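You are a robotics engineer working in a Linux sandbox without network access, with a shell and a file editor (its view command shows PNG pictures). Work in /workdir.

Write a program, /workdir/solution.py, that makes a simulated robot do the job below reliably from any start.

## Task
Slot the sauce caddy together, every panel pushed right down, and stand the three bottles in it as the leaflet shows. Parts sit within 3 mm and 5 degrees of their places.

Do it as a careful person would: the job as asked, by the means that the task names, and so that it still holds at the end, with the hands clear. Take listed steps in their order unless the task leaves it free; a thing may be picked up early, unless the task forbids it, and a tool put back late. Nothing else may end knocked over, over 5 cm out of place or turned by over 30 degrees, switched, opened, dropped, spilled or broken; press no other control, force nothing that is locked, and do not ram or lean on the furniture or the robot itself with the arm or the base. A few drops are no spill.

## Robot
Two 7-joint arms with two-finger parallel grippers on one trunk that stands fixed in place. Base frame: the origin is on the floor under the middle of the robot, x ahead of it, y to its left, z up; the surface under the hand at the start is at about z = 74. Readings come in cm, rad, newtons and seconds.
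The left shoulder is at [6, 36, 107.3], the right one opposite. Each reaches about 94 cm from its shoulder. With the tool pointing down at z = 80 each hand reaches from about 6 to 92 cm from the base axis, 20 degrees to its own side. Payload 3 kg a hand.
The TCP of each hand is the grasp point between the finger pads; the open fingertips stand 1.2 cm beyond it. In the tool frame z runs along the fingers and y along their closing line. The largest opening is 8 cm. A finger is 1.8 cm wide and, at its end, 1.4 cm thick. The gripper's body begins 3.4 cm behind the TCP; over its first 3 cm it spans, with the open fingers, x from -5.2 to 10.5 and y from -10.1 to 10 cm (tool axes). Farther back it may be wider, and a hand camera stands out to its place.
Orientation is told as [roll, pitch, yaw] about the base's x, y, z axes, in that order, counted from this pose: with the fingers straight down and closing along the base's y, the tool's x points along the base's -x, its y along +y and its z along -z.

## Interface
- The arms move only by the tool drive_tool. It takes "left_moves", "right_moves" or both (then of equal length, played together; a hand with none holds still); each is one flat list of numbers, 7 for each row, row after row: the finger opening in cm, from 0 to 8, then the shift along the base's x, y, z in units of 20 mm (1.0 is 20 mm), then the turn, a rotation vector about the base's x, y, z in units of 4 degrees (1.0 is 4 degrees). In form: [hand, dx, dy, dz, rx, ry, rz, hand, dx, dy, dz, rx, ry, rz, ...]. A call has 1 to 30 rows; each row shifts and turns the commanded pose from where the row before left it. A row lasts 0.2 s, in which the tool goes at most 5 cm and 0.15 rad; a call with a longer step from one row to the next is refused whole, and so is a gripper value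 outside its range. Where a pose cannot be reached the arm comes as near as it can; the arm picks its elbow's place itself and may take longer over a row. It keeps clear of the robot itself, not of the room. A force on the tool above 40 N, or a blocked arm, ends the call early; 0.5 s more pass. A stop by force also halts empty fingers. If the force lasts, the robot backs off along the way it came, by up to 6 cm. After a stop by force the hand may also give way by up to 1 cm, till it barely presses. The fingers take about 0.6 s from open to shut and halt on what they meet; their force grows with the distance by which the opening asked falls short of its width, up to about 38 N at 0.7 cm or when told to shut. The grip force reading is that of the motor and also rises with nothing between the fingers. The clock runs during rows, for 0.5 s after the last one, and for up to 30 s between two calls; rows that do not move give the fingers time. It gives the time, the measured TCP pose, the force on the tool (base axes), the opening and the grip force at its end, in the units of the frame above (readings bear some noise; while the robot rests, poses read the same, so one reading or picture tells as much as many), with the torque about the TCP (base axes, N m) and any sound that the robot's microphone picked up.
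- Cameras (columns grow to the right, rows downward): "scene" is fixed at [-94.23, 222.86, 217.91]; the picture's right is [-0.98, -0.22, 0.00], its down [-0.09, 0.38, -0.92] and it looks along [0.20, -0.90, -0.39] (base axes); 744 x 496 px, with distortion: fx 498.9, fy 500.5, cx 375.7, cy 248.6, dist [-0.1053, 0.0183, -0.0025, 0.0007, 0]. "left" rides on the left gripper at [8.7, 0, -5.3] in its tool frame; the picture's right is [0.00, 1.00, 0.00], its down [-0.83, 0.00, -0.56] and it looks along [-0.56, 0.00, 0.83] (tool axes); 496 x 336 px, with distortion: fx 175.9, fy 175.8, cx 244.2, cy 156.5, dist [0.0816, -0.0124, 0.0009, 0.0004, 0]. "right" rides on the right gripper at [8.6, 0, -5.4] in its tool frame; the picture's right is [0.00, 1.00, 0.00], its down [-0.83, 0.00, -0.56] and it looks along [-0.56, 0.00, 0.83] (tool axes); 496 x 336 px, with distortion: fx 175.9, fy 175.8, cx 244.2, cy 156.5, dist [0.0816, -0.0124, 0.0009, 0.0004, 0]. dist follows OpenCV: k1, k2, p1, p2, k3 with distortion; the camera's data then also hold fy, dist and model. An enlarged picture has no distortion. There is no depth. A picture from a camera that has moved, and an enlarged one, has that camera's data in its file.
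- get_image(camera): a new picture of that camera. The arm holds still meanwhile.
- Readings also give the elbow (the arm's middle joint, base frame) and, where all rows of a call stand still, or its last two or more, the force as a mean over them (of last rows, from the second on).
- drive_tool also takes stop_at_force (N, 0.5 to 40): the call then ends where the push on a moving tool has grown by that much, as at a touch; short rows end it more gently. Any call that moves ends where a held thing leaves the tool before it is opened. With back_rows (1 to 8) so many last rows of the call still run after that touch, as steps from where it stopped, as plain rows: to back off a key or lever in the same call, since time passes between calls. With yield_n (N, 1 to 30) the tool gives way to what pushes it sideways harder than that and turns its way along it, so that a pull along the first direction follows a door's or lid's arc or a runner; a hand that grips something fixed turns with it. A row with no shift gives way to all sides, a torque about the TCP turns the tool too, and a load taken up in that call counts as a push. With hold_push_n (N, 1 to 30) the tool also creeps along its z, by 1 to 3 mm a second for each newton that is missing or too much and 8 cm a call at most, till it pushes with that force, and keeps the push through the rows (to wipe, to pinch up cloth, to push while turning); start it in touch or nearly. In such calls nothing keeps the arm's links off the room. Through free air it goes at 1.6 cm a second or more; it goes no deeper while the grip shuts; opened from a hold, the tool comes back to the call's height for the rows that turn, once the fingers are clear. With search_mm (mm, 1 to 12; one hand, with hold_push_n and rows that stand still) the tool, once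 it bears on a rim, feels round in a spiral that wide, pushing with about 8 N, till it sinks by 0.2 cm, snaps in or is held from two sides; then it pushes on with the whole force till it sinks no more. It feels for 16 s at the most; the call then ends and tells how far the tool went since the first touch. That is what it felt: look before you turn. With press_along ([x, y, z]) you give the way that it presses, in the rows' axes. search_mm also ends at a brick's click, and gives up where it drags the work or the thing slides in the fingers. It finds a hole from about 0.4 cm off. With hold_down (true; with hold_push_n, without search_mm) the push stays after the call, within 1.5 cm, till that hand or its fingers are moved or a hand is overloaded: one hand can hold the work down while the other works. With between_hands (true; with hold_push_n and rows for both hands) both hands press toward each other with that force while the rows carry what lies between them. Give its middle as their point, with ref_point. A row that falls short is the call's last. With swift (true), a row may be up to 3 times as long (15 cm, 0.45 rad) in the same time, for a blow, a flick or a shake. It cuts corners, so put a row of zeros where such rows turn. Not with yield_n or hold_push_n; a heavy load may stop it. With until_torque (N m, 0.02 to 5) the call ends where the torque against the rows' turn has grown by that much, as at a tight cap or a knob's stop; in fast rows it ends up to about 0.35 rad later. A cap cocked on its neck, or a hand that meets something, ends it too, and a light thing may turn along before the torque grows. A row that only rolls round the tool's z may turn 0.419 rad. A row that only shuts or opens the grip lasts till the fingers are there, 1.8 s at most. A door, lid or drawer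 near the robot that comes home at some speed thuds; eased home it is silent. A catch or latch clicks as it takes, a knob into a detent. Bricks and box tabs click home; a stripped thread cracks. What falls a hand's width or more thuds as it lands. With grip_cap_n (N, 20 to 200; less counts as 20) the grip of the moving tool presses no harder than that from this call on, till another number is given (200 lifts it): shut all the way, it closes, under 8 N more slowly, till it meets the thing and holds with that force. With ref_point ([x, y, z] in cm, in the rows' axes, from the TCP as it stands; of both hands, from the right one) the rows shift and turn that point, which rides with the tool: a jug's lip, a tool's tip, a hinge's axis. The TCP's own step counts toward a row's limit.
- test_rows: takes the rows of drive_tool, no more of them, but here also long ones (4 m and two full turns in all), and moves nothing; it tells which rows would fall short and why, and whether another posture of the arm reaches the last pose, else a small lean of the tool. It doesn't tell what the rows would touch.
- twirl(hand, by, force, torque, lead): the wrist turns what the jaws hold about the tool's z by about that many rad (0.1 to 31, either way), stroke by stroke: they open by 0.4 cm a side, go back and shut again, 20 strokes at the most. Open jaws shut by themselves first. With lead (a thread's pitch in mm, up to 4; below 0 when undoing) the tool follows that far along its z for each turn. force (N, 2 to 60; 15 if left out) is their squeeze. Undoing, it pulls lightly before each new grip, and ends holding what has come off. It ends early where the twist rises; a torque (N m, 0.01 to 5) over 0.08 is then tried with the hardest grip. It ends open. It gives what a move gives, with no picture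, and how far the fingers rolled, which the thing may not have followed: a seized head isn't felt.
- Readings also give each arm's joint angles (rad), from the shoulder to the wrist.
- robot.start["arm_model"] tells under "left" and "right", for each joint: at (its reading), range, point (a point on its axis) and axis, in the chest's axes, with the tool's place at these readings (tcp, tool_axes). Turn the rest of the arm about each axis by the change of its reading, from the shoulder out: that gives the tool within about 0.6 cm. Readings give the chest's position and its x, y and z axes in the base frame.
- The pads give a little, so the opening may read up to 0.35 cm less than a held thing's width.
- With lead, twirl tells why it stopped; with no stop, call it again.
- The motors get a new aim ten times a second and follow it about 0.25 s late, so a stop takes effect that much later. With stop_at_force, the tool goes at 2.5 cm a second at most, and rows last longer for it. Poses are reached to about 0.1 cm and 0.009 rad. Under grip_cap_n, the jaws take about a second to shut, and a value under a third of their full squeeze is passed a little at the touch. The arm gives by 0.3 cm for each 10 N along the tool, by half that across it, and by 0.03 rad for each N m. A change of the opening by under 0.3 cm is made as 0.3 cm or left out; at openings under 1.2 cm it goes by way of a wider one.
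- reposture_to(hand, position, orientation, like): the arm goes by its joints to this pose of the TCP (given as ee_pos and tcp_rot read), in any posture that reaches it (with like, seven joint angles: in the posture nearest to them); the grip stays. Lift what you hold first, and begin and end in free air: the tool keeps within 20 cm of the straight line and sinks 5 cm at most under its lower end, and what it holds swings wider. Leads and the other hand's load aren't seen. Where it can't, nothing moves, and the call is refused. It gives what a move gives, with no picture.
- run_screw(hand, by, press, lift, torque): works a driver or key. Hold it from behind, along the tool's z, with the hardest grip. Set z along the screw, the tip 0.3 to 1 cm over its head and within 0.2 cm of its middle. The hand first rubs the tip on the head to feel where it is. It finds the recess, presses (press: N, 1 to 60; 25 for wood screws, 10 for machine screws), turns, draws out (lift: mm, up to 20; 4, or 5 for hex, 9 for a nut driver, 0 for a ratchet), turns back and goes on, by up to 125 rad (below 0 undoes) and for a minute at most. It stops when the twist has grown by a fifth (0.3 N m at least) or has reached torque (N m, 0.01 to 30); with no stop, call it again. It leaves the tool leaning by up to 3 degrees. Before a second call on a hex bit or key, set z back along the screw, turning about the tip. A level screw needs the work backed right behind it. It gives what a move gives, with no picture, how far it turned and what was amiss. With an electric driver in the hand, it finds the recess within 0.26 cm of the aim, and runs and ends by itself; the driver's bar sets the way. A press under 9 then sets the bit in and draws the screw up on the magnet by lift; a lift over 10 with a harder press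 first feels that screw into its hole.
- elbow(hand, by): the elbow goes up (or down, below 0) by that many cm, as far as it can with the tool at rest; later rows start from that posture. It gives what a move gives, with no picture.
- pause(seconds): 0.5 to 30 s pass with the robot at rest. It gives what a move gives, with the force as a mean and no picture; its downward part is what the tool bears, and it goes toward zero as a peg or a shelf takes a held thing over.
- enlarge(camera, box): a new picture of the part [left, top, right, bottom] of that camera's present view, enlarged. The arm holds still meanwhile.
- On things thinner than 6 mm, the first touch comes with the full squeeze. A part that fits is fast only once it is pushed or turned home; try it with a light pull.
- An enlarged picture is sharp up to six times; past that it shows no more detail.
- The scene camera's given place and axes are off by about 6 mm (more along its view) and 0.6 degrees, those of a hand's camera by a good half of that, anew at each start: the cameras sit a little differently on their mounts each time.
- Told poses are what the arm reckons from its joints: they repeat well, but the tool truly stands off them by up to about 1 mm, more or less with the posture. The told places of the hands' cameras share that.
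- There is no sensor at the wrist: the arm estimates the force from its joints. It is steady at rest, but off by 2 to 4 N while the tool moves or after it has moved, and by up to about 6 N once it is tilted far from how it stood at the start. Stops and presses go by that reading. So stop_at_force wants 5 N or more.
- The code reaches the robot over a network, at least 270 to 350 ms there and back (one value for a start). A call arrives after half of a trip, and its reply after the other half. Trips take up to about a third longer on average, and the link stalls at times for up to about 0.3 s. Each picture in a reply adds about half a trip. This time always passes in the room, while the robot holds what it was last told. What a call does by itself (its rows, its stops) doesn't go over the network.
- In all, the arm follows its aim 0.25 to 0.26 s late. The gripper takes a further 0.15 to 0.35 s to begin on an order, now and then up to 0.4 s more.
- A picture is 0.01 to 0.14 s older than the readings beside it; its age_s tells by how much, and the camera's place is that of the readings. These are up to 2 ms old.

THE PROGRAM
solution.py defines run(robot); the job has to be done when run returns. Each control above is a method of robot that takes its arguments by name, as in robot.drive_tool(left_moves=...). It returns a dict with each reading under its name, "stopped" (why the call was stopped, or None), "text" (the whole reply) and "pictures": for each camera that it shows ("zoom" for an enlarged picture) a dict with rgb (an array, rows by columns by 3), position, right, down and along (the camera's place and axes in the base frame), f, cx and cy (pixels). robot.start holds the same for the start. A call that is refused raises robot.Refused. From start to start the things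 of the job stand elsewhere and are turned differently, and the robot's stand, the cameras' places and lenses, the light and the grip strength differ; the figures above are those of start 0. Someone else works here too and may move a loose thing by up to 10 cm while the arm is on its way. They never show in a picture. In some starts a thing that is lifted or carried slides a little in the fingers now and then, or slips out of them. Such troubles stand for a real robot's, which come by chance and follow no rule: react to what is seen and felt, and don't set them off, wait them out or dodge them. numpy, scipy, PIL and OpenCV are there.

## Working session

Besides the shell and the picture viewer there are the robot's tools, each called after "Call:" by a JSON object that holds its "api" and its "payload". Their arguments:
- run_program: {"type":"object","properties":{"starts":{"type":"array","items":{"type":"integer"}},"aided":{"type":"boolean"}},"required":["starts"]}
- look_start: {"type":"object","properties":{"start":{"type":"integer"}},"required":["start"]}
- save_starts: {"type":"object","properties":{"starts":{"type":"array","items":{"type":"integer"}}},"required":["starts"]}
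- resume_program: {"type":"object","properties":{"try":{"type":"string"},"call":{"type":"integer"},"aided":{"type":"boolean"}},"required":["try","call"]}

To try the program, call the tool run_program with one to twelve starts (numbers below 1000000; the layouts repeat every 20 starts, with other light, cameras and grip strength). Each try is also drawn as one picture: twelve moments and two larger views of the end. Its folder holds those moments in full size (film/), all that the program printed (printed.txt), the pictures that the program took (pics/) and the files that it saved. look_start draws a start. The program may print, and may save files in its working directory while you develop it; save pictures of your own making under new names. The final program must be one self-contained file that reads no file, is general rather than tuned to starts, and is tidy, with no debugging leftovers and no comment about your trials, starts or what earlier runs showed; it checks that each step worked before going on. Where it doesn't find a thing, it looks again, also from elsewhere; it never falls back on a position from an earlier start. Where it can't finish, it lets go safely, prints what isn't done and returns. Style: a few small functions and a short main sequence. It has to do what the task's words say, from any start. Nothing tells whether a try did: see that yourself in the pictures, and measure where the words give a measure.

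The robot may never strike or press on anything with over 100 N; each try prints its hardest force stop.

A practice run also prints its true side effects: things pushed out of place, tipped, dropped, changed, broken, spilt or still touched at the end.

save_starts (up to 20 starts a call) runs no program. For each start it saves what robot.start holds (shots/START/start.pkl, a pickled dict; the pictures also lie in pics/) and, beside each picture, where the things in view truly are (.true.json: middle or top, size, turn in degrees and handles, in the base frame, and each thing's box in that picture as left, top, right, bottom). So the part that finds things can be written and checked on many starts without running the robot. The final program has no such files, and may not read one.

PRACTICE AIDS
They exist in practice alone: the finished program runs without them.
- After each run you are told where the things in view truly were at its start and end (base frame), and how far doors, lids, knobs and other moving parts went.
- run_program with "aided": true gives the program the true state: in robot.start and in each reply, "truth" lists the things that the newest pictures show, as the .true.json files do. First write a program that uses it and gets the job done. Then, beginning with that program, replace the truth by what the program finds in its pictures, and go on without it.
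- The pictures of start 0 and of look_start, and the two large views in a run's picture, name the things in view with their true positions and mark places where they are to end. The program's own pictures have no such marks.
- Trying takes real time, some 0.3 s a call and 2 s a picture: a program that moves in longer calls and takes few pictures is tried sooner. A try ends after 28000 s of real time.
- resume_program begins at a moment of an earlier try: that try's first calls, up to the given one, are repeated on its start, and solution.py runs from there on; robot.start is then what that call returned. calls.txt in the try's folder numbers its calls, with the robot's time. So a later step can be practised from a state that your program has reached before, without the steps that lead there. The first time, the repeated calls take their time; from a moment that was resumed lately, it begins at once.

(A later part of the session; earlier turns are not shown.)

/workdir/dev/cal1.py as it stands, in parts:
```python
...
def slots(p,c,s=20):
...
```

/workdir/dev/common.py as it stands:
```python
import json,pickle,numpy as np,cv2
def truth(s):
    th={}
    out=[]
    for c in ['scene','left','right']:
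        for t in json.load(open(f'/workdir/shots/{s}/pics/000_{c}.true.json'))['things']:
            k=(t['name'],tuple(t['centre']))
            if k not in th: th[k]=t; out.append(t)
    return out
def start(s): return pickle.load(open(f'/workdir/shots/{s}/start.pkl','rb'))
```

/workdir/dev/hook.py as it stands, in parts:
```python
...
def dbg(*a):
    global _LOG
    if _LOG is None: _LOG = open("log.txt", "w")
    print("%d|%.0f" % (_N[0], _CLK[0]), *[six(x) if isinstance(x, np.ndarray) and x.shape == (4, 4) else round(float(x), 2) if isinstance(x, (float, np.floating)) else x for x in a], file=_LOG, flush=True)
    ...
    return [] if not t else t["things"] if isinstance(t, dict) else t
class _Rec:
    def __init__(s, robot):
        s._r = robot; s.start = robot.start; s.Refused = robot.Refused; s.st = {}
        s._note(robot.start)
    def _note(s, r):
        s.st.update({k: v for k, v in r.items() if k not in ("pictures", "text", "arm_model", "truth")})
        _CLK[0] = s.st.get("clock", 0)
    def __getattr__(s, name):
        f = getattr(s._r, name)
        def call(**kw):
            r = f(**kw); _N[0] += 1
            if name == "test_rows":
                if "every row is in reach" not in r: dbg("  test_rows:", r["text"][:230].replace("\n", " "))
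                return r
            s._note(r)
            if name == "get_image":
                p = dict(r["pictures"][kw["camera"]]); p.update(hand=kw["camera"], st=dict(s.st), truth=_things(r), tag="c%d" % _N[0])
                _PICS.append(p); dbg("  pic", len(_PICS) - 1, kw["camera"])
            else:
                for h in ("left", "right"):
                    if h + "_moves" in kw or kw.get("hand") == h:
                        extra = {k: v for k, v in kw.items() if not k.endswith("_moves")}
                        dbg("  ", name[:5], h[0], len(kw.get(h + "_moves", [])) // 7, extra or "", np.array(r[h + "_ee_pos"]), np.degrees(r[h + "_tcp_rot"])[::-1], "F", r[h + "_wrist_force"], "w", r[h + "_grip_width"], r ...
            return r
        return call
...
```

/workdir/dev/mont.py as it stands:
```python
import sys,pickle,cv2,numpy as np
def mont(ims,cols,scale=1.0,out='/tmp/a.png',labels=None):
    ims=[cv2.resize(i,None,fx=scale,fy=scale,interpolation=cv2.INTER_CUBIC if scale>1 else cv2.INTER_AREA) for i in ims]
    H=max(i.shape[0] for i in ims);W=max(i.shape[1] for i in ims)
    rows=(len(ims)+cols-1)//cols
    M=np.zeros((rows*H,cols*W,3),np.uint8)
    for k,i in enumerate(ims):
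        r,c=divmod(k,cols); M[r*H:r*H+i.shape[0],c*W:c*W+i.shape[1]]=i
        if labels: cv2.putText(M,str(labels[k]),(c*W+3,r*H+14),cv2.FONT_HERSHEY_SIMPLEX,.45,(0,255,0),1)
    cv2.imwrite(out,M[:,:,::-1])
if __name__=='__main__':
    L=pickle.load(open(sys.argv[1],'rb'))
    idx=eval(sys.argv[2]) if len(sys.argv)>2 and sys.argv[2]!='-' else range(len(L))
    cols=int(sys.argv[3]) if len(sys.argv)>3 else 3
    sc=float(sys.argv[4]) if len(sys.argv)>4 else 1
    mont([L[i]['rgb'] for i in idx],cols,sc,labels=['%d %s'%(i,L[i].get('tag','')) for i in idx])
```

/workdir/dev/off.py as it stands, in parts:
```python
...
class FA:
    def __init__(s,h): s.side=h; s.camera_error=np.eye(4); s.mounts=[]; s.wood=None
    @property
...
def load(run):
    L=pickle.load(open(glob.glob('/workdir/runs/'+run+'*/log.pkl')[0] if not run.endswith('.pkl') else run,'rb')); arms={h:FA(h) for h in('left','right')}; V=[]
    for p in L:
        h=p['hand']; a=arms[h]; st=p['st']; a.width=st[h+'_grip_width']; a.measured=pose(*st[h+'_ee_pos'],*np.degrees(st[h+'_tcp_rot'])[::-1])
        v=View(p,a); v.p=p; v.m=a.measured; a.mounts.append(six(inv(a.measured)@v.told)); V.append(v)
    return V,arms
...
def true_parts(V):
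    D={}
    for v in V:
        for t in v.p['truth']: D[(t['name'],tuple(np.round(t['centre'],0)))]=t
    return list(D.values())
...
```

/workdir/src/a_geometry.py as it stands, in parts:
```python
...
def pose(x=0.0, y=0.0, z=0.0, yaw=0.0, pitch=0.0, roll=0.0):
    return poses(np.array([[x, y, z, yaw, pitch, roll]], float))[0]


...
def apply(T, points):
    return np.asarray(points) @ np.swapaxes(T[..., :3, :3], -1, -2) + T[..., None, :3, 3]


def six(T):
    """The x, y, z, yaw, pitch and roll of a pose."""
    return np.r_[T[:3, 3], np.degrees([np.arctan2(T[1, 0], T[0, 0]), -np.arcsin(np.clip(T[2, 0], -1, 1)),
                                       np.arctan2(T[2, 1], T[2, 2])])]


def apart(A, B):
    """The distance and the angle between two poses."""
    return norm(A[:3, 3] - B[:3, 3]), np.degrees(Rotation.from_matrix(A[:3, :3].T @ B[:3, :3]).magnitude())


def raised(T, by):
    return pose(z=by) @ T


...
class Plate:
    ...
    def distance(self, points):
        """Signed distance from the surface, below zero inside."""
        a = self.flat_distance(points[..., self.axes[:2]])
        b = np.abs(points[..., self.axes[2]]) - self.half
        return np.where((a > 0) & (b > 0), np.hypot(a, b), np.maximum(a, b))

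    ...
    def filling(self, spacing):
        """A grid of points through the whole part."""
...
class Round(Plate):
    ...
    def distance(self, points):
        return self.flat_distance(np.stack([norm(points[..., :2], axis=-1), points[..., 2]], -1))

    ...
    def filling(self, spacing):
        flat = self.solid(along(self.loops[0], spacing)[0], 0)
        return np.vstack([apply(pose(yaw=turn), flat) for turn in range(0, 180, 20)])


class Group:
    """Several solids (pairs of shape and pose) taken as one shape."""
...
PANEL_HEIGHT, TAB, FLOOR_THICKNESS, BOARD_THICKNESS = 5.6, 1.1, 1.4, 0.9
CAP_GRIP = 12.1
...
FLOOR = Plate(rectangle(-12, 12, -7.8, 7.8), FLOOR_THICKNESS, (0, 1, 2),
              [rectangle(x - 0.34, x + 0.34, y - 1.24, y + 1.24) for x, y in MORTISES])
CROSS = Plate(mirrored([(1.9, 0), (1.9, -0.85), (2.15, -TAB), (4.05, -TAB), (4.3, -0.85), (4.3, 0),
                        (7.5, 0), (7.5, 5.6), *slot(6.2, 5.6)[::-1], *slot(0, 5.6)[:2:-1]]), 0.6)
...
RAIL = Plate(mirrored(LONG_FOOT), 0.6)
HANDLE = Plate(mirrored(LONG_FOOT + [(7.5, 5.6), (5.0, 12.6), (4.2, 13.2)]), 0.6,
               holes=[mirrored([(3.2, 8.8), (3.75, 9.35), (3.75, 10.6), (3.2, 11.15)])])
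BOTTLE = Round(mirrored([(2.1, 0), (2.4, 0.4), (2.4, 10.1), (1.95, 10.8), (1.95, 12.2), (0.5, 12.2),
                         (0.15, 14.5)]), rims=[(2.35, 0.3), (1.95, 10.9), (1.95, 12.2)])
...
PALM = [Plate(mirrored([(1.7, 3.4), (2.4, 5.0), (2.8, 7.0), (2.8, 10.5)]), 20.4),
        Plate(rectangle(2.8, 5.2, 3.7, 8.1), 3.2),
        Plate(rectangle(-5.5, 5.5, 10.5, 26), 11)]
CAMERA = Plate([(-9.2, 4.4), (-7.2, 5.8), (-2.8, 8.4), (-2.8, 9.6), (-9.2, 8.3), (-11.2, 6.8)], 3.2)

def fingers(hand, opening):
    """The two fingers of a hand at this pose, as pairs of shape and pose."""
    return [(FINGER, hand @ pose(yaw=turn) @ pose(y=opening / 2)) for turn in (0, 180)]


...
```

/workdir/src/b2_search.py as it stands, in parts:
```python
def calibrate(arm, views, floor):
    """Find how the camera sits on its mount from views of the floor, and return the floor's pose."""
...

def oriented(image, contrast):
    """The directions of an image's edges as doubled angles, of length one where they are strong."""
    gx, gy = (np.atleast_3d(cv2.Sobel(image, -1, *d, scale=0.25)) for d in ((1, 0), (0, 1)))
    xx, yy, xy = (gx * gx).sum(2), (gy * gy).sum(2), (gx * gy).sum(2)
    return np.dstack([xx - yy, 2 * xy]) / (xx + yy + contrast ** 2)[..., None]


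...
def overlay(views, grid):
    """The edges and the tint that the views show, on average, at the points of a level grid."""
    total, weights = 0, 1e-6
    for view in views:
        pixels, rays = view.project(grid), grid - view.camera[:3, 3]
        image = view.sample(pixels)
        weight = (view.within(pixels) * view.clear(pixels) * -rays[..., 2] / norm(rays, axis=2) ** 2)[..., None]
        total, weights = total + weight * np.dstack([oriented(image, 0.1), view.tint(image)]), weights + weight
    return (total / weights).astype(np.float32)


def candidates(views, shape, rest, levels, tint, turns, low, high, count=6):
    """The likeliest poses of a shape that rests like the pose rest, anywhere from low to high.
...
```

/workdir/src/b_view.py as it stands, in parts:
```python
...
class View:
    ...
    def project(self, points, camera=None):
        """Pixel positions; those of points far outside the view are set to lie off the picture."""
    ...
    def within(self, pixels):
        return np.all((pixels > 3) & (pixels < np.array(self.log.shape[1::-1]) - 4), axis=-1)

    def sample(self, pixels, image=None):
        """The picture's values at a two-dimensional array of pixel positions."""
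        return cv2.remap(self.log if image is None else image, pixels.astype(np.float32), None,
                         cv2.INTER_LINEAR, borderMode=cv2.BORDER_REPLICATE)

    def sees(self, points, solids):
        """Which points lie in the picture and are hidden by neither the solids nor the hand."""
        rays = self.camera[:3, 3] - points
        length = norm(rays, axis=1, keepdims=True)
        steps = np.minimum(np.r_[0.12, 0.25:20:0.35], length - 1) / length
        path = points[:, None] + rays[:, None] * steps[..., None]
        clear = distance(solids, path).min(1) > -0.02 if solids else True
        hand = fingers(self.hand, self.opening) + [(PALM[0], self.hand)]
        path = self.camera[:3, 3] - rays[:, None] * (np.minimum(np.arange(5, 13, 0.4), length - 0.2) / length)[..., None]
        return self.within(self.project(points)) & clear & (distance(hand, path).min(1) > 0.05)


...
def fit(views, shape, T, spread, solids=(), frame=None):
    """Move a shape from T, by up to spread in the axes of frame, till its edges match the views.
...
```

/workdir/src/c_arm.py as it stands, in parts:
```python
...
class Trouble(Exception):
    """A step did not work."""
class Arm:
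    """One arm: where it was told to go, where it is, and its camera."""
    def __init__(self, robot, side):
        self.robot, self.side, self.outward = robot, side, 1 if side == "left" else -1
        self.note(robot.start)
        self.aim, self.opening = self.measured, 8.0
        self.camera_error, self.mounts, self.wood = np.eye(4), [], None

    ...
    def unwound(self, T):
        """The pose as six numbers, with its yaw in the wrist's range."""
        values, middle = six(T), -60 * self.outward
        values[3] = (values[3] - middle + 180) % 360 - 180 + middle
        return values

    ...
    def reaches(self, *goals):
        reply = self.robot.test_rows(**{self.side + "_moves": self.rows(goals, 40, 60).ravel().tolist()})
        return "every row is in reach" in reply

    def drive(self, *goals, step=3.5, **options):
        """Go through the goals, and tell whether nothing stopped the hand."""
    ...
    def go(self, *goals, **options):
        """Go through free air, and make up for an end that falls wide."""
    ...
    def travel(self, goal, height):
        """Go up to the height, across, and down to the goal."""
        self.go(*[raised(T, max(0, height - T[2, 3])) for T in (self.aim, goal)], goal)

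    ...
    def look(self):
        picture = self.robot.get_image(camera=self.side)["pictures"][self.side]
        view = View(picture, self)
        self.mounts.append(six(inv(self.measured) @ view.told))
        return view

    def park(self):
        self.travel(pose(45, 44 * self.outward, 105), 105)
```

```bash
cd /workdir; python3 - <<'E'
p='/workdir/src/b_view.py'; s=open(p).read()
s=s.replace('''    def sees(self''','''    def tint(self, samples):
        """Red and blue against green, counted from the floor's wood as this camera shows it."""
        return samples[..., ::2] - samples[..., 1:2] - self.arm.wood

    def sees(self''')
open(p,'w').write(s)
p='/workdir/src/b2_search.py'; s=open(p).read()
s=s.replace("(view.within(pixels) * view.clear(pixels) * -rays","(view.within(pixels) * -rays")
s=s.replace('''def oriented(''','''def likeness(tints, tint):
    return np.exp(-0.5 * ((tints - tint) ** 2).sum(-1) / TINT_TOLERANCE ** 2).astype(np.float32)


def tints(views, shape, T, solids=()):
    """The tints that the views show where they should show the shape."""
    points = apply(T, shape.filling(0.8))
    seen = [view.project(points[view.sees(points, list(solids))]) for view in views]
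    return np.vstack([np.zeros((0, 2))] + [v.tint(v.sample(p[None]))[0] for v, p in zip(views, seen) if len(p)])


def oriented(''')
s+="TINT_TOLERANCE = 0.13\n"
open(p,'w').write(s)
p='/workdir/dev/off.py'; s=open(p).read()
s=s.replace("s.wood=None","s.wood=np.array([.21,-.29])")
open(p,'w').write(s)
E
cat > dev/t3.py <<'E'
from off import *
K={'caddy floor':(FLOOR,pose(z=74.7),[75.39],(0,0),range(-180,0,3)),
'divider panel':(CROSS,pose(z=76),[81.2],(0,.02),range(-90,90,3)),
'end panel':(CROSS,pose(z=76),[81.2],(.29,.04),range(-90,90,3)),
'side rail':(RAIL,pose(z=74.9),[80.45],(-.19,.28),range(-180,0,2)),
'handle panel':(HANDLE,pose(z=74.9),[80.45,88.05],(0,.03),range(-180,0,2)),
'ketchup bottle':(BOTTLE,pose(z=74.9),[78,81,84,87],(.67,.21),[0]),
'mustard bottle':(BOTTLE,pose(z=74.9),[78,81,84,87],(.07,-.3),[0]),
'mayonnaise bottle':(BOTTLE,pose(z=74.9),[78,81,84,87],(-.09,.18),[0]),
'lying':(BOTTLE,pose(z=76.4,pitch=90),[76.4],(.07,-.3),range(0,360,10))}
for run in sys.argv[1:]:
    V,arms=load(run); T=true_parts(V)
    for h,vs in(('right',V[2:7]),('left',V[9:14])):
        F=candidates(V[:2] if h=='right' else V[7:9],*K['caddy floor'],(35,-25),(85,25),2); 
        f=calibrate(arms[h],vs,F[0][0]); arms[h].wood=arms[h].wood+np.median(tints(vs,FLOOR,f),axis=0); print(run,h,six(f),[round(float(s),2) for _,s in F],arms[h].wood)
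    for n,k in list(K.items())[1:]:
        right=n in('side rail','handle panel'); vs=[V[i] for i in((1,2,6) if right else (7,8,13))]
        t=time.time(); C=candidates(vs,*k,(28,-60) if right else (28,-15),(85,0) if right else (88,65),4); t=time.time()-t
        out=[]
        for P,s in C:
            Q,q=fit(vs,k[0],P,(.6,.6,.15,3,0,0) if k[0] is not BOTTLE else (1,1,.3,0 if n!='lying' else 8,0,0),frame=pose(*six(P)[:3],six(P)[3] if n!='lying' else 0))
            tt=tints(vs,k[0],Q)
            ok=[a['name'] for a in T if np.linalg.norm(np.array(a['centre'][:2])-apply(Q,[(0,0,7.25 if n=='lying' else 0)])[0,:2])<.5]
            out.append('%s s%.2f q%.2f c%.2f %s'%(six(Q)[:2].round(),s,q,likeness(tt,k[3]).mean() if len(tt) else 0,ok[0][:4].upper() if ok else '-'))
        print('  ',n[:8],'%.1fs'%t,' | '.join(out))
E
cd dev; python3 t3.py 012_start0 012_start4 012_start16
```

```text
012_start0 right [  62.96   -0.59   74.55 -165.7     0.      0.  ] [0.93, 0.39] [ 0.23 -0.28]
012_start0 left [  63.09   -0.42   74.62 -165.41    0.      0.  ] [1.08, 0.48] [ 0.25 -0.29]
   divider  1.0s [52. 19.] s0.94 q0.73 c0.91 DIVI | [52. 23.] s0.94 q0.77 c0.82 DIVI | [50. 23.] s0.58 q0.48 c0.82 - | [45. 21.] s0.56 q0.35 c0.83 -
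   end pane 1.0s [51. 28.] s0.76 q0.76 c0.65 END  | [51. 32.] s0.70 q0.78 c0.58 END  | [50. 25.] s0.36 q0.42 c0.30 - | [51. 26.] s0.34 q0.42 c0.29 -
   side rai 1.4s [ 56. -32.] s1.00 q0.68 c0.82 SIDE | [ 51. -30.] s0.98 q0.77 c0.81 SIDE | [ 80. -61.] s0.59 q0.22 c0.45 - | [ 39. -14.] s0.52 q0.26 c0.73 -
   handle p 2.7s [ 63. -36.] s0.66 q0.59 c0.91 HAND | [ 49. -26.] s0.59 q0.36 c0.71 - | [ 47. -24.] s0.57 q0.26 c0.44 - | [ 48. -27.] s0.57 q0.40 c0.76 -
   ketchup  0.3s [67. 17.] s0.37 q0.78 c0.56 KETC | [64. 21.] s0.01 q0.35 c0.09 - | [47. 26.] s0.01 q0.41 c0.03 - | [46. 28.] s0.00 q0.35 c0.02 -
   mustard  0.3s [70. 44.] s0.07 q0.25 c0.42 - | [70. 48.] s0.05 q0.24 c0.37 - | [69. 49.] s0.03 q0.23 c0.31 - | [71. 52.] s0.02 q0.22 c0.27 -
   mayonnai 0.3s [69. 27.] s0.29 q0.82 c0.85 MAYO | [38. 12.] s0.25 q0.29 c0.92 - | [38.  2.] s0.21 q0.36 c0.95 - | [45. 10.] s0.19 q0.23 c0.85 -
   lying 0.8s [72. 42.] s0.58 q0.81 c0.57 MUST | [71. 54.] s0.53 q0.57 c0.56 - | [71. 39.] s0.36 q0.50 c0.48 - | [76. 36.] s0.11 q0.35 c0.36 -
012_start4 right [ 54.3   -6.48  74.72 -90.27   0.     0.  ] [0.82, 0.46] [ 0.17 -0.28]
012_start4 left [ 54.21  -6.64  74.68 -90.59   0.     0.  ] [1.06, 0.49] [ 0.16 -0.27]
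   divider  1.0s [44. 22.] s0.94 q0.66 c0.84 DIVI | [43. 17.] s0.93 q0.61 c0.93 DIVI | [45. -4.] s0.60 q0.35 c0.44 - | [46. -2.] s0.60 q0.28 c0.62 -
   end pane 0.9s [45. 31.] s0.76 q0.72 c0.55 END  | [44. 26.] s0.73 q0.72 c0.59 END  | [51. 30.] s0.25 q0.43 c0.37 - | [51. 25.] s0.23 q0.43 c0.41 -
   side rai 1.3s [ 48. -37.] s1.06 q0.66 c0.75 SIDE | [ 42. -35.] s0.83 q0.69 c0.67 - | [ 64. -60.] s0.57 q0.30 c0.29 - | [ 39. -33.] s0.55 q0.39 c0.59 -
   handle p 2.6s [ 42. -31.] s0.80 q0.25 c0.69 - | [ 56. -38.] s0.67 q0.61 c0.92 HAND | [ 46. -31.] s0.47 q0.24 c0.69 - | [ 47. -30.] s0.45 q0.29 c0.63 -
   ketchup  0.3s [64. 14.] s0.39 q0.62 c0.52 KETC | [62. 18.] s0.03 q0.27 c0.12 - | [66. 10.] s0.01 q0.25 c0.14 - | [43. 26.] s0.01 q0.34 c0.02 -
   mustard  0.3s [66. 31.] s0.42 q0.70 c0.72 MUST | [62. 28.] s0.09 q0.26 c0.35 - | [59. 23.] s0.02 q0.22 c0.15 - | [42. 19.] s0.02 q0.28 c0.06 -
   mayonnai 0.3s [65. 22.] s0.38 q0.70 c0.91 MAYO | [43.  7.] s0.25 q0.23 c0.90 - | [78.  3.] s0.20 q0.27 c0.91 - | [76.  7.] s0.19 q0.37 c0.94 -
   lying 0.8s [64. 30.] s0.20 q0.37 c0.62 - | [73. 38.] s0.17 q0.39 c0.62 - | [60. 26.] s0.10 q0.21 c0.41 MUST | [65. 21.] s0.09 q0.33 c0.29 -
012_start16 right [ 49.83 -14.07  74.74 -98.76   0.     0.  ] [1.02, 0.46] [ 0.19 -0.29]
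012_start16 left [ 49.88 -14.12  74.66 -98.92   0.     0.  ] [1.08, 0.43] [ 0.2  -0.27]
   divider  0.9s [37.  7.] s0.87 q0.75 c0.93 DIVI | [37. 11.] s0.84 q0.81 c0.90 DIVI | [43.  7.] s0.56 q0.41 c0.93 - | [ 42. -10.] s0.55 q0.35 c0.62 -
   end pane 0.9s [37. 16.] s0.58 q0.78 c0.72 END  | [37. 20.] s0.40 q0.84 c0.60 END  | [38. 20.] s0.31 q0.41 c0.51 - | [43. 16.] s0.23 q0.44 c0.42 -
   side rai 1.3s [ 43. -42.] s0.96 q0.79 c0.75 SIDE | [ 37. -37.] s0.58 q0.61 c0.71 - | [ 69. -35.] s0.52 q0.31 c0.69 - | [ 73. -36.] s0.49 q0.34 c0.61 -
   handle p 2.5s [ 51. -42.] s0.77 q0.68 c0.94 HAND | [ 37. -35.] s0.67 q0.32 c0.54 - | [ 38. -35.] s0.50 q0.23 c0.80 - | [ 42. -33.] s0.50 q0.40 c0.53 -
   ketchup  0.3s [58.  4.] s0.40 q0.74 c0.56 KETC | [63.  5.] s0.02 q0.35 c0.29 - | [59. -0.] s0.01 q0.37 c0.23 - | [54.  3.] s0.01 q0.28 c0.16 -
   mustard  0.3s [64. 26.] s0.03 q0.29 c0.36 - | [71. 26.] s0.03 q0.32 c0.39 - | [40.  9.] s0.02 q0.28 c0.05 - | [45. -4.] s0.02 q0.31 c0.06 -
   mayonnai 0.3s [55. 14.] s0.55 q0.82 c0.90 MAYO | [68.  2.] s0.21 q0.29 c0.84 - | [73. -2.] s0.18 q0.37 c0.92 - | [56. 64.] s0.16 q0.29 c0.97 -
   lying 0.8s [62. 26.] s0.57 q0.73 c0.56 MUST | [74. 26.] s0.41 q0.55 c0.55 - | [73. 29.] s0.09 q0.27 c0.40 - | [65. 21.] s0.07 q0.29 c0.31 -
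```

```bash
cd /workdir; python3 - <<'E'
p='/workdir/src/c_arm.py'; s=open(p).read()
s=s.replace("self.camera_error, self.mounts, self.wood = np.eye(4), [], None","self.camera_error, self.mounts, self.wood = np.eye(4), [], np.array([0.2, -0.28])")
open(p,'w').write(s)
p='/workdir/src/b2_search.py'; s=open(p).read()
open(p,'w').write(s.rstrip()+"\n\n\n")
E
cat > src/d_bench.py <<'E'
# ---------------------------------------------------------------- what stands where

class Part:
    """A part of the kit: what it looks like, how it is held, where it is and where it belongs."""

    def __init__(self, name, shape, tint, side, seat):
        self.name, self.shape, self.tint, self.side, self.seat = name, shape, tint, side, seat
        self.points = shape.filling(0.6)
        self.pose, self.placed = None, False
        self.symmetries = [pose(yaw=turn) for turn in range(0, 360, 15 if shape is BOTTLE else 180)]
        self.width, self.opening = (3.9, 6.2) if shape is BOTTLE else (0.6, 2.6)


def kit():
    """The parts in the leaflet's order, with their seats in the floor's frame."""
    z = FLOOR_THICKNESS / 2
    return [*[Part("divider panel", CROSS, (0, 0.02), "left", pose(x, 0, z, 90)) for x in (3.4, -3.4)],
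            *[Part("end panel", CROSS, (0.29, 0.04), "left", pose(x, 0, z, 90)) for x in (10.2, -10.2)],
            Part("handle panel", HANDLE, (0, 0.03), "right", pose(0, 0, z)),
            *[Part("side rail", RAIL, (-0.19, 0.28), "right", pose(0, y, z)) for y in (6.2, -6.2)],
            Part("ketchup bottle", BOTTLE, (0.67, 0.21), "left", pose(-6.8, -3.1, z)),
            Part("mustard bottle", BOTTLE, (0.07, -0.3), "left", pose(0, -3.1, z)),
            Part("mayonnaise bottle", BOTTLE, (-0.09, 0.18), "left", pose(6.8, -3.1, z))]


# The ways in which each shape may rest: its pose over the table, the heights of its telling
# sections, and the turns to try.
RESTS = {FLOOR: [(pose(z=0.7), [1.39], range(-180, 0, 3))],
         CROSS: [(pose(z=2.0), [7.2], range(-90, 90, 3))],
         RAIL: [(pose(z=0.9), [6.45], range(0, 180, 2))],
         HANDLE: [(pose(z=0.9), [6.45, 14.05], range(0, 180, 2))],
         BOTTLE: [(pose(z=0.5), [4, 7, 10, 12], [0]), (pose(z=2.4, pitch=90), [2.4], range(0, 360, 10))]}
MATCH = 0.5


def upright(T):
    return T[2, 2] > 0.9


def match(views, part, T, solids, reach=1.0):
    """Fit a resting part near T; returns its pose and how well edges and tint bear it out."""
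    spread = {BOTTLE: (reach, reach, 0.6, 0 if upright(T) else 8, 0, 0)}.get(part.shape, (reach, reach, 0.15, 3, 0, 0))
    middle = apply(T, [part.points.mean(0)])[0]
    T, share = fit(views, part.shape, T, spread, solids, pose(*middle))
    seen = tints(views, part.shape, T, solids)
    return T, share * min(1, likeness(seen, part.tint).mean() / 0.4) if len(seen) else 0


class Bench:
    """All that is known of the table and the things on it."""

    def __init__(self, robot):
        self.arms = {side: Arm(robot, side) for side in ("left", "right")}
        self.parts, self.floor, self.table = kit(), None, 74.0

    @property
    def safe(self):
        """The height from which on nothing stands in the way."""
        return self.table + 17.5

    def caddy(self):
        return Group([(FLOOR, np.eye(4))] + [(p.shape, p.seat) for p in self.parts if p.placed])

    def loose(self, but=None):
        return [p for p in self.parts if p.pose is not None and not p.placed and p is not but]

    def solids(self, but=None):
        return [(p.shape, p.pose) for p in self.loose(but)]

    def obstacles(self, but=None):
        """Points on all things but one."""
        return np.vstack([apply(self.floor, self.caddy().filling(0.6))] + [apply(p.pose, p.points) for p in self.loose(but)])

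    def look_from(self, arm, places, around):
        """Pictures from places (dx, dy outward, height, yaw, pitch) around a point of the table."""
        views = []
        for dx, dy, height, yaw, pitch in places:
            arm.travel(pose(around[0] + dx, around[1] + dy * arm.outward, self.table + height, yaw * arm.outward, pitch), self.safe + 3)
            views.append(arm.look())
        return views

    def find_caddy(self, arm):
        """Search the table for the floor with all that is on it so far."""
        (rest, levels, turns), caddy = RESTS[FLOOR][0], self.caddy()
        levels = levels + [FLOOR_THICKNESS + PANEL_HEIGHT - 0.4] * (len(caddy.solids) > 1)
        for places in ([(0, 14, 32, 0, 5), (4, 0, 32, 0, 5)], [(-5, -8, 30, 0, 0), (12, 4, 34, 0, 10)]):
            views = self.look_from(arm, places, (47, 0))
            found = candidates(views, caddy, raised(rest, self.table), np.add(levels, self.table), (0, 0), turns, (32, -30), (85, 30))
            T, share = max((fit(views, caddy, T, (0.8, 0.8, 0.6, 3, 0, 0)) for T, _ in found), key=lambda f: f[1])
            dbg("find_caddy", T, share)  #dbg
            if share > MATCH:
                self.floor = T
                return
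        raise Trouble("the caddy's floor is not to be seen")

    def calibrate(self, arm):
        """Look at the floor from all sides to learn how the arm's camera sits and shows colours."""
        places = [(-8, -2, 22, 15, -12), (3, 0, 24, -45, 25), (0, 4, 22, -90, 0), (-4, -8, 22, 0, 0), (-4, 10, 22, 0, 0)]
        for _ in range(3):
            self.find_caddy(arm)
            views = self.look_from(arm, places, self.floor[:2, 3])
            self.floor = calibrate(arm, views, self.floor)
            shares = [fit([view], FLOOR, self.floor, [0.01] * 6)[1] for view in views]
            dbg("calibrated", arm.camera_error, self.floor, np.array(shares))  #dbg
            if min(shares) > MATCH:
                arm.wood = arm.wood + np.median(tints(views, FLOOR, self.floor), axis=0)
                self.table = self.floor[2, 3] - FLOOR_THICKNESS / 2
                return
            arm.camera_error = np.eye(4)
        raise Trouble(f"the {arm.side} camera's views of the floor do not agree")

    def search(self, views, part, low, high):
        """The best place for a part in the views that no other part takes up, or None."""
        found = []
        for rest, levels, turns in RESTS[part.shape]:
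            for T, _ in candidates(views, part.shape, raised(rest, self.table), np.add(levels, self.table), part.tint, turns, low, high, 5):
                T, share = match(views, part, T, self.solids())
                free = np.mean(distance(self.solids() + [(self.caddy(), self.floor)], apply(T, part.points)) < 0.5) < 0.15
                found.append((share * free, T))
        share, T = max(found, key=lambda f: f[0])
        dbg("search", part.name, T, np.sort([f[0] for f in found])[::-1][:4])  #dbg
        return T if share > MATCH else None

    def survey(self, arm):
        """Find anew all the loose parts that the arm is to fetch."""
        wanted = [p for p in self.parts if p.side == arm.side and not p.placed]
        for part in wanted:
            part.pose = None
        x, y = self.floor[:2, 3]
        low, high = (x - 30, min(y - 15 * arm.outward, y + 65 * arm.outward)), (x + 30, max(y - 15 * arm.outward, y + 65 * arm.outward))
        for places in ([(-12, 22, 30, 0, 0), (-10, 36, 30, 0, 0), (2, 32, 32, 0, 5)],
                       [(6, 45, 32, 0, 10), (6, 18, 32, 0, 10), (-14, 30, 28, 0, 10)],
                       [(-14, 0, 30, 0, 5), (0, 10, 32, 0, 10), (-14, 48, 30, 0, 5)]):
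            views = self.look_from(arm, places, (x, y))
            for part in wanted:
                if part.pose is None:
                    part.pose = self.search(views, part, low, high)
            if all(part.pose is not None for part in wanted):
                return


E
cat > src/e_work.py <<'E'
# ---------------------------------------------------------------- choosing a grip

def grips(part):
    """Poses of the hand in the part's frame."""
    if part.shape is BOTTLE:
        leans = [0] if upright(part.pose) else [-45, -55, -35, 60]
        return [pose(z=CAP_GRIP if lean == 0 else CAP_GRIP - 0.15, pitch=lean) for lean in leans]
    offsets, height, leans = {CROSS: ([0, -2, 2, -3.1, 3.1, -4.4, 4.4], 4.3, [0, -12, 12]),
                              HANDLE: ([0, -2, 2], 12.2, [0]),
                              RAIL: ([-8.3], 4.7, [-15])}[part.shape]
    return [pose(x, 0, height, pitch=lean) for x in offsets for lean in leans]


def clearance(bench, hand, opening, points):
    """How far the hand stays from the points and the table on its way down to this pose.

    The fingers, which have to come close, count for more than their distance.
    """
    points = points[norm(points - hand[:3, 3], axis=1) < 22]
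    points = np.vstack([points - (0, 0, drop) for drop in (0, 3, 6)] + [[(0, 0, 0)]])
    body = distance([(shape, hand) for shape in (*PALM, CAMERA)], points).min()
    return min(body, distance(fingers(hand, opening), points).min() + 1, apply(hand, HAND_CORNERS)[:, 2].min() - bench.table)


def strain(bench, arm, hand, opening, points):
    """How awkward a pose of the hand is."""
    x, y, _, yaw, pitch, roll = arm.unwound(hand)
    twist = yaw - np.degrees(np.arctan2(y - 36 * arm.outward, x - 6)) + 25 * arm.outward
    if abs(roll) > 8 or abs(twist) > 160:
        return np.inf
    room = clearance(bench, hand, opening, points)
    return (twist / 100) ** 2 + (pitch / 40) ** 2 + 4 * max(0, 2 - room) ** 2 if room > 0.4 else np.inf


def plan(bench, arm, part, targets):
    """Choose how to grip a part and which way round to set it down; returns grip and target."""
    points, options = bench.obstacles(part), []
    for rank, grip in enumerate(grips(part)):
        picks = [(strain(bench, arm, part.pose @ S @ grip, part.opening, points), part.pose @ S) for S in part.symmetries]
        drops = [(strain(bench, arm, raised(T @ grip, 1.2 * (part.shape is RAIL)), part.width + 1.2, points), T) for T in targets]
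        picks, drops = (sorted(ends, key=lambda end: end[0])[:3] for ends in (picks, drops))
        options += [(a + b + 0.05 * rank, grip, source, target) for a, source in picks for b, target in drops if a + b < np.inf]
    for cost, grip, source, target in sorted(options, key=lambda option: option[0])[:12]:
        if arm.reaches(raised(source @ grip, 15), source @ grip, raised(source @ grip, 15), raised(target @ grip, 15), target @ grip):
            part.pose = source
            dbg("plan", part.name, cost, "grip", grip, "pick", source @ grip, "place", target @ grip)  #dbg
            return grip, target
    raise Trouble(f"no grip on the {part.name} leaves the hand room")


# ---------------------------------------------------------------- the steps

def over(bench, hand, points):
    """The hand's pose raised till the points (in its frame) and the hand itself clear everything."""
    return raised(hand, bench.safe - apply(hand, np.vstack([points, HAND_CORNERS, (0, 0, -1.5)]))[:, 2].min())


def pick(bench, arm, part, grip):
    """Check from above that the part is still there, grip it and lift it."""
    arm.opening = part.opening
    top = over(bench, part.pose @ grip, HAND_CORNERS)
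    arm.travel(raised(top, 4 * (part.shape is not CROSS)), top[2, 3])
    views = []
    for height in (4.5, 0):
        views.append(arm.look())
        T, share = match(views, part, part.pose, bench.solids(part))
        dbg("  pick view", T, share, "true", true(part, T))  #dbg
        if share < MATCH:
            raise Trouble(f"the {part.name} is no longer where it was")
        part.pose = T
        if height:
            arm.go(raised(T @ grip, height))
    if not arm.drive(raised(part.pose @ grip, 3), part.pose @ grip, step=1, stop_at_force=8):
        raise Trouble(f"the hand met something on its way to the {part.name}")
    arm.grip(0)
    if abs(arm.width - part.width) > 0.35:
        raise Trouble(f"the fingers did not close on the {part.name}")
    held, part.pose = inv(arm.measured) @ part.pose, None
    held = inv(grip)
    arm.go(raised(arm.aim, 3), step=1.5)
    arm.go(over(bench, arm.aim, apply(held, part.points)))
    return held


def inspect(bench, arm, part, held):
    """Measure how the part lies in the fingers and where the caddy stands; returns the former."""
    view = arm.look()
    if abs(arm.width - part.width) > 0.35:
        raise Trouble(f"the {part.name} slipped out of the fingers")
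    T, share = fit([view], part.shape, view.hand @ held, (0.8, 0.1, 0.8, 0.6, 8, 0.1), frame=view.hand)
    held = inv(view.hand) @ T
    floor, seen = fit([view], bench.caddy(), bench.floor, (0.8, 0.8, 0.05, 3, 0, 0), bench.solids() + [(part.shape, T)])
    dbg("  inspect held", held, share, "floor", floor, seen, "true", true(part, T))  #dbg
    if seen < MATCH:
        raise Trouble("the caddy is no longer where it was")
    bench.floor = floor
    return held


def lower(arm, hand, force):
    """Go down to a little below this pose, and tell how far above it the hand ended."""
    arm.drive(raised(hand, -0.5), step=0.4, stop_at_force=force)
    return arm.measured[2, 3] - hand[2, 3]


def sweep(arm, part_pose, reach):
    """Press the part on lightly and move it from side to side, for it to drop into its slots."""
    pressed = raised(arm.measured, -0.3)
    arm.aim = arm.measured
    arm.drive(*[pose(*part_pose[:3, 1] * side * reach) @ pressed for side in (0, 1, -1, 0)], step=0.07)


def insert(bench, arm, part, seat, held):
    """Carry a held part to its seat (in the floor's frame) and push it in."""
    entry = TAB if part.shape is CROSS else PANEL_HEIGHT
    slack = 1.2 if part.shape is RAIL else 0
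    top = over(bench, bench.floor @ seat @ inv(held), apply(held, part.points))
    arm.travel(top, top[2, 3])
    held = inspect(bench, arm, part, held)
    for _ in range(5):
        arm.go(raised(bench.floor @ seat @ inv(held), entry + 1.5))
        held = inspect(bench, arm, part, held)
        hand = bench.floor @ seat @ inv(held)
        arm.go(raised(hand, entry + 0.5))
        dbg("  aim", hand, "off", inv(bench.floor @ seat) @ arm.measured @ held)  #dbg
        hand = raised(hand, slack + 0.5 * bool(slack))
        left = lower(arm, hand, 7)
        for reach in (0.2, 0.4):
            if left > 0.4:
                sweep(arm, bench.floor @ seat, reach)
                left = lower(arm, raised(arm.aim, hand[2, 3] - arm.aim[2, 3]), 9)
        dbg("  left", left)  #dbg
        if left < 0.4:
            return
    raise Trouble(f"the {part.name} does not go in")


def release(bench, arm, part):
    arm.go(raised(arm.measured, 0.02)) if False else None
    arm.grip(part.width + 1.2)
    arm.go(raised(arm.aim, 4), step=1.5)


def press(bench, arm, part):
    """Push a seated panel right down with shut fingers; tells how far it still stands proud."""
    xs, top = {CROSS: ([3.1, -3.1], PANEL_HEIGHT), HANDLE: ([0], 13.2), RAIL: ([10.2, -10.2], PANEL_HEIGHT)}[part.shape]
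    points, proud = bench.obstacles(), []
    arm.grip(0)
    for x in xs:
        hands = [bench.floor @ part.seat @ pose(x, 0, top + 1.2, yaw) for yaw in (0, 90, 180, 270)]
        hand = min(hands, key=lambda T: strain(bench, arm, raised(T, 0.3), 0, points) + apart(T, arm.aim)[1] / 60)
        arm.travel(raised(hand, 3.2), hand[2, 3] + 3.2)
        arm.drive(raised(hand, -1.2), step=0.5, stop_at_force=15)
        proud.append(arm.measured[2, 3] - hand[2, 3])
        arm.go(raised(hand, 3.2))
    dbg("  proud", np.array(proud))  #dbg
    return max(proud)


def stand_up(bench, arm, part):
    """Stand a lying bottle up where its middle lay."""
    x, y, z = apply(part.pose, [(0, 0, 6)])[0]
    grip, target = plan(bench, arm, part, [pose(x, y, z - 2.4) @ S for S in part.symmetries])
    held = pick(bench, arm, part, grip)
    top = over(bench, target @ inv(held), apply(held, part.points))
    arm.travel(top, top[2, 3])
    view = arm.look()
    T, share = fit([view], part.shape, view.hand @ held, (0.8, 0.1, 0.8, 0.6, 12, 0.1), frame=view.hand)
    held = inv(view.hand) @ T
    dbg("  held", held, share, true(part, T))  #dbg
    arm.go(raised(target @ inv(held), 2))
    lower(arm, raised(target @ inv(held), -0.5), 6)
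    part.pose = arm.measured @ held
    arm.grip(part.opening)
    arm.go(arm.aim @ pose(z=5))


def place(bench, part):
    arm = bench.arms[part.side]
    if part.pose is None:
        raise Trouble(f"the {part.name} is not to be seen")
    if part.shape is BOTTLE and not upright(part.pose):
        stand_up(bench, arm, part)
    turns = [pose(yaw=90), pose(yaw=-90), pose(), pose(yaw=180)] if part.shape is BOTTLE else part.symmetries
    grip, target = plan(bench, arm, part, [bench.floor @ part.seat @ S for S in turns])
    seat = inv(bench.floor) @ target
    held = pick(bench, arm, part, grip)
    insert(bench, arm, part, seat, held)
    release(bench, arm, part)
    part.placed = True
    if part.shape is not BOTTLE:
        press(bench, arm, part)


def run(robot):
    bench = Bench(robot)
    bench.arms["left"].park()
    for side in ("right", "left"):
        bench.calibrate(bench.arms[side])
        bench.survey(bench.arms[side])
        if side == "right":
            bench.arms[side].park()
    active = "left"
    for part in bench.parts:
        if part.side != active:
            bench.arms[active].park()
            active = part.side
        dbg("=====", part.name)  #dbg
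        for attempt in range(3):
            try:
                place(bench, part)
                break
            except Trouble as trouble:
                print(trouble)
                dbg("TROUBLE", trouble)  #dbg
                arm = bench.arms[part.side]
                arm.grip(min(8, arm.width + 1.5))
                arm.go(raised(arm.aim, max(0, bench.safe + 3 - arm.aim[2, 3])))
                bench.find_caddy(arm)
                bench.survey(arm)
        else:
            break
    bench.arms[active].park()
E
python3 - <<'E'
p='/workdir/src/a_geometry.py'; s=open(p).read()
s=s.replace('''

def fingers(''','''HAND_CORNERS = np.vstack([shape.filling(30) for shape in (*PALM, CAMERA)])


def fingers(''',1)
open(p,'w').write(s)
p='/workdir/dev/hook.py'; s=open(p).read()
s=s.replace('''class _Rec:''','''def true(part, T):
    """offset of the true centre from the estimate, and the true tilt"""
    if not _PICS: return None
    c = apply(T, [(0, 0, {CROSS: 2.25, RAIL: 2.8, HANDLE: 6.6, BOTTLE: 7.25}[part.shape])])[0]
    L = [t for t in _PICS[-1]["truth"] if t["name"] == part.name]
    if not L: return None
    t = min(L, key=lambda t: norm(c - t["centre"]))
    return "%s t%s" % (np.array(t["centre"]) - c, t["tilt"])
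class _Rec:''')
open(p,'w').write(s)
E
cat > build.sh <<'E'
#!/bin/bash
# build.sh dev | final
cd /workdir
if [ "$1" = final ]; then cat src/*.py | grep -v '#dbg$' > solution.py
else cat src/*.py dev/hook.py > solution.py; fi
python3 -c "import runpy; runpy.run_path('/workdir/solution.py')" && wc -l solution.py
E
chmod +x build.sh; mv src/b_view.py src/b1_view.py; sed -i 's/b_view.py/b1_view.py/' dev/off.py; LC_ALL=C ./build.sh dev; ls src; grep -n "^HAND_CORNERS" -B2 -A3 solution.py
```

```text
925 solution.py
a_geometry.py
b1_view.py
b2_search.py
c_arm.py
d_bench.py
e_work.py
191-        Plate(rectangle(-5.5, 5.5, 10.5, 26), 11)]
192-CAMERA = Plate([(-9.2, 4.4), (-7.2, 5.8), (-2.8, 8.4), (-2.8, 9.6), (-9.2, 8.3), (-11.2, 6.8)], 3.2)
193:HAND_CORNERS = np.vstack([shape.filling(30) for shape in (*PALM, CAMERA)])
194-
195-
196-def fingers(hand, opening):
```

Call:
{"api": "run_program", "payload": {"starts": [3], "aided": true}}

```text
start 3: the program ran to its end; ended at 20 s after 10 calls; force stops 0; side effects: none; picture: runs/013_start3/film.png
truly, at the start (base frame, cm): caddy floor middle [65.6, -1.9, 74.7], turned -90.0 degrees; end panel middle [51.3, 33.7, 78.2], turned -90.0 degrees; divider panel middle [51.3, 24.5, 78.2], turned -90.0 degrees; divider panel middle [51.2, 19.9, 78.2], turned -90.0 degrees; end panel middle [51.3, 29.1, 78.2], turned -90.0 degrees; side rail middle [51.6, -31.2, 77.7], turned -90.0 degrees; side rail middle [57.6, -31.2, 77.7], turned -90.0 degrees; handle panel middle [65.6, -31.1, 81.5], turned -90.0 degrees; ketchup bottle middle [68.7, 19.2, 82.1], turned -90.0 degrees; mustard bottle middle [65.2, 48.4, 76.4], turned 2.0 degrees; mayonnaise bottle middle [68.8, 26.7, 82.1], turned -90.0 degrees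; caddy rail board middle [61.6, -31.2, 75.2], turned -90.0 degrees; caddy divider board middle [57.8, 26.8, 75.4], turned -90.0 degrees; sauce caddy leaflet middle [90.0, -7.1, 87.3], turned -87.0 degrees
truly, at the end (base frame, cm): caddy floor middle [65.6, -1.9, 74.7], turned -90.0 degrees; end panel middle [51.3, 33.7, 78.2], turned -90.0 degrees; divider panel middle [51.3, 24.5, 78.2], turned -90.0 degrees; divider panel middle [51.2, 19.9, 78.2], turned -90.0 degrees; end panel middle [51.3, 29.1, 78.2], turned -90.0 degrees; side rail middle [51.6, -31.2, 77.7], turned -90.0 degrees; side rail middle [57.6, -31.2, 77.7], turned -90.0 degrees; handle panel middle [65.6, -31.1, 81.5], turned -90.0 degrees; ketchup bottle middle [68.7, 19.2, 82.1], turned -90.0 degrees; mustard bottle middle [65.2, 48.4, 76.4], turned 2.0 degrees; mayonnaise bottle middle [68.8, 26.7, 82.1], turned -90.0 degrees; sauce caddy leaflet middle [90.0, -7.1, 87.3], turned -87.0 degrees; caddy divider board middle [57.8, 26.8, 75.4], turned -90.0 degrees; caddy rail board middle [61.6, -31.2, 75.2], turned -90.0 degrees
[1] + dy * arm.outward, self.table + height, yaw * arm.outward, pitch), self.safe + 3)
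    ~~~~~~~~~~^^^^^^^^^^^^^^^^^^^^^^^^^^^^^^^^^^^^^^^^^^^^^^^^^^^^^^^^^^^^^^^^^^^^^^^^^^^^^^^^^^^^^^^^^^^^^^^^^^^^^^^^^^^^^^^^^^
  File "solution.py", line 490, in travel
    self.go(*[raised(T, max(0, height - T[2, 3])) for T in (self.aim, goal)], goal)
    ~~~~~~~^^^^^^^^^^^^^^^^^^^^^^^^^^^^^^^^^^^^^^^^^^^^^^^^^^^^^^^^^^^^^^^^^^^^^^^^
  File "solution.py", line 486, in go
    raise Trouble(f"the {self.side} hand does not get where it should")
<run_path>.Trouble: the right hand does not get where it should
```

```bash
cd /workdir; cut -c1-170 runs/013_start3/log.txt | head -12; head -12 runs/013_start3/calls.txt | cut -c1-200
```

```text
1|3    drive l 9  [ 44.99  44.01 104.93] [0. 0. 0.] F [0.4, 0.0, -0.5] w 7.99 0.2  
2|5    drive r 7  [ 46.93 -14.   105.97] [-0.11  4.81  0.  ] F [-0.3, 0.4, -0.5] w 7.99 0.0  
3|5   pic 0 right
4|8    drive r 7  [ 50.97   0.01 106.01] [-0.11  4.93  0.  ] F [0.0, -0.3, 0.2] w 7.99 0.0  
5|8   pic 1 right
5|8 find_caddy [ 65.83  -1.93  74.45 -89.96  -0.     0.  ] 0.9
6|14    drive r 6  [57.8   0.12 95.98] [-15.01 -12.03  -0.11] F [-0.7, -0.4, -0.4] w 7.99 0.1  
7|14   pic 2 right
8|18    drive r 15  [68.27 -1.76 97.82] [41.48 22.8   0.11] F [-1.2, -1.4, 0.7] w 7.99 0.0  
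9|19    drive r 1  [68.23 -1.77 97.82] [41.88 22.92  0.  ] F [-0.8, -1.3, 0.9] w 7.99 0.0  
10|20    drive r 1  [68.2  -1.94 97.8 ] [41.83 23.2   0.  ] F [-0.6, -1.2, 1.1] w 7.99 0.2  
10|20 Traceback (most recent call last):
1 2.6 s drive_tool
2 4.9 s drive_tool
3 5.3 s get_image
4 7.8 s drive_tool
5 8.2 s get_image
6 13.8 s drive_tool
7 14.1 s get_image
8 18.1 s drive_tool
9 19.1 s drive_tool
10 20.3 s drive_tool
```

```bash
cd /workdir; python3 - <<'E'
import sys; sys.path.insert(0,'dev')
from common import *
for s in (0,5,18):
    st=start(s); print([k for k in st if 'chest' in k], st['chest position'], st['arm_model']['left']['joints'][1] if 'joints' in st['arm_model']['left'] else st['arm_model']['left'].keys())
print({tuple(start(s)['chest position']) for s in range(20)})
m=start(0)['arm_model']['left']; print(m)
for t in truth(0)+truth(18):
    if t['name'].startswith(('dehum','sauce')): print(t)
E
```

```text
['chest position', 'chest axes'] [-0.0, 0.0, 107.3] dict_keys(['at', 'range', 'point', 'axis', 'slides', 'tcp', 'tool_axes'])
['chest position', 'chest axes'] [0.03, 0.02, 107.3] dict_keys(['at', 'range', 'point', 'axis', 'slides', 'tcp', 'tool_axes'])
['chest position', 'chest axes'] [-0.0, -0.01, 107.3] dict_keys(['at', 'range', 'point', 'axis', 'slides', 'tcp', 'tool_axes'])
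{(-0.02, 0.0, 107.31), (-0.01, -0.0, 107.31), (0.0, -0.03, 107.3), (-0.0, 0.02, 107.3), (0.02, 0.0, 107.29), (-0.0, 0.0, 107.3), (0.01, 0.02, 107.3), (-0.01, -0.01, 107.3), (0.01, 0.0, 107.29), (0.01, 0.0, 107.3), (0.02, -0.0, 107.31), (-0.01, 0.01, 107.29), (0.0, 0.0, 107.32), (0.03, 0.02, 107.3), (-0.0, -0.01, 107.3), (-0.02, 0.01, 107.3), (0.0, 0.01, 107.29), (0.0, 0.02, 107.29)}
{'at': [-0.01798, -0.35552, 0.07976, 2.39826, 0.03142, 1.09886, 0.04259], 'range': [[-2.86234, 2.86234], [-1.72788, 1.72788], [-2.86234, 2.86234], [0.10472, 3.03687], [-2.86234, 2.86234], [-0.57596, 3.12414], [-3.64774, 2.07694]], 'point': [[6.0, 36.0, 0.0], [6.0, 36.0, 0.0], [-5.0, 35.8, 29.62], [2.72, 35.28, 32.49], [40.62, 33.41, 22.34], [40.62, 33.41, 22.34], [49.4, 33.03, 11.63]], 'axis': [[0.0, 0.0, -1.0], [-0.0179, 0.9998, 0.0], [0.348, 0.0062, -0.9375], [0.0568, 0.998, 0.0277], [-0.8894, 0.038, 0.4555], [0.0426, 0.9991, -0.0002], [0.0009, 0.0001, 1.0]], 'slides': [False, False, False, False, False, False, False], 'tcp': [49.39, 33.03, 1.63], 'tool_axes': [[-1.0, 0.0, 0.0009], [0.0, 1.0, -0.0001], [-0.0009, -0.0001, -1.0]]}
{'name': 'sauce caddy leaflet', 'centre': [91.3, -6.9, 87.3], 'size': [42.0, 19.3, 26.5], 'yaw': -97.0, 'tilt': 0, 'foot_top_z': [74.0, 100.5], 'box': [122, 250, 197, 317]}
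```

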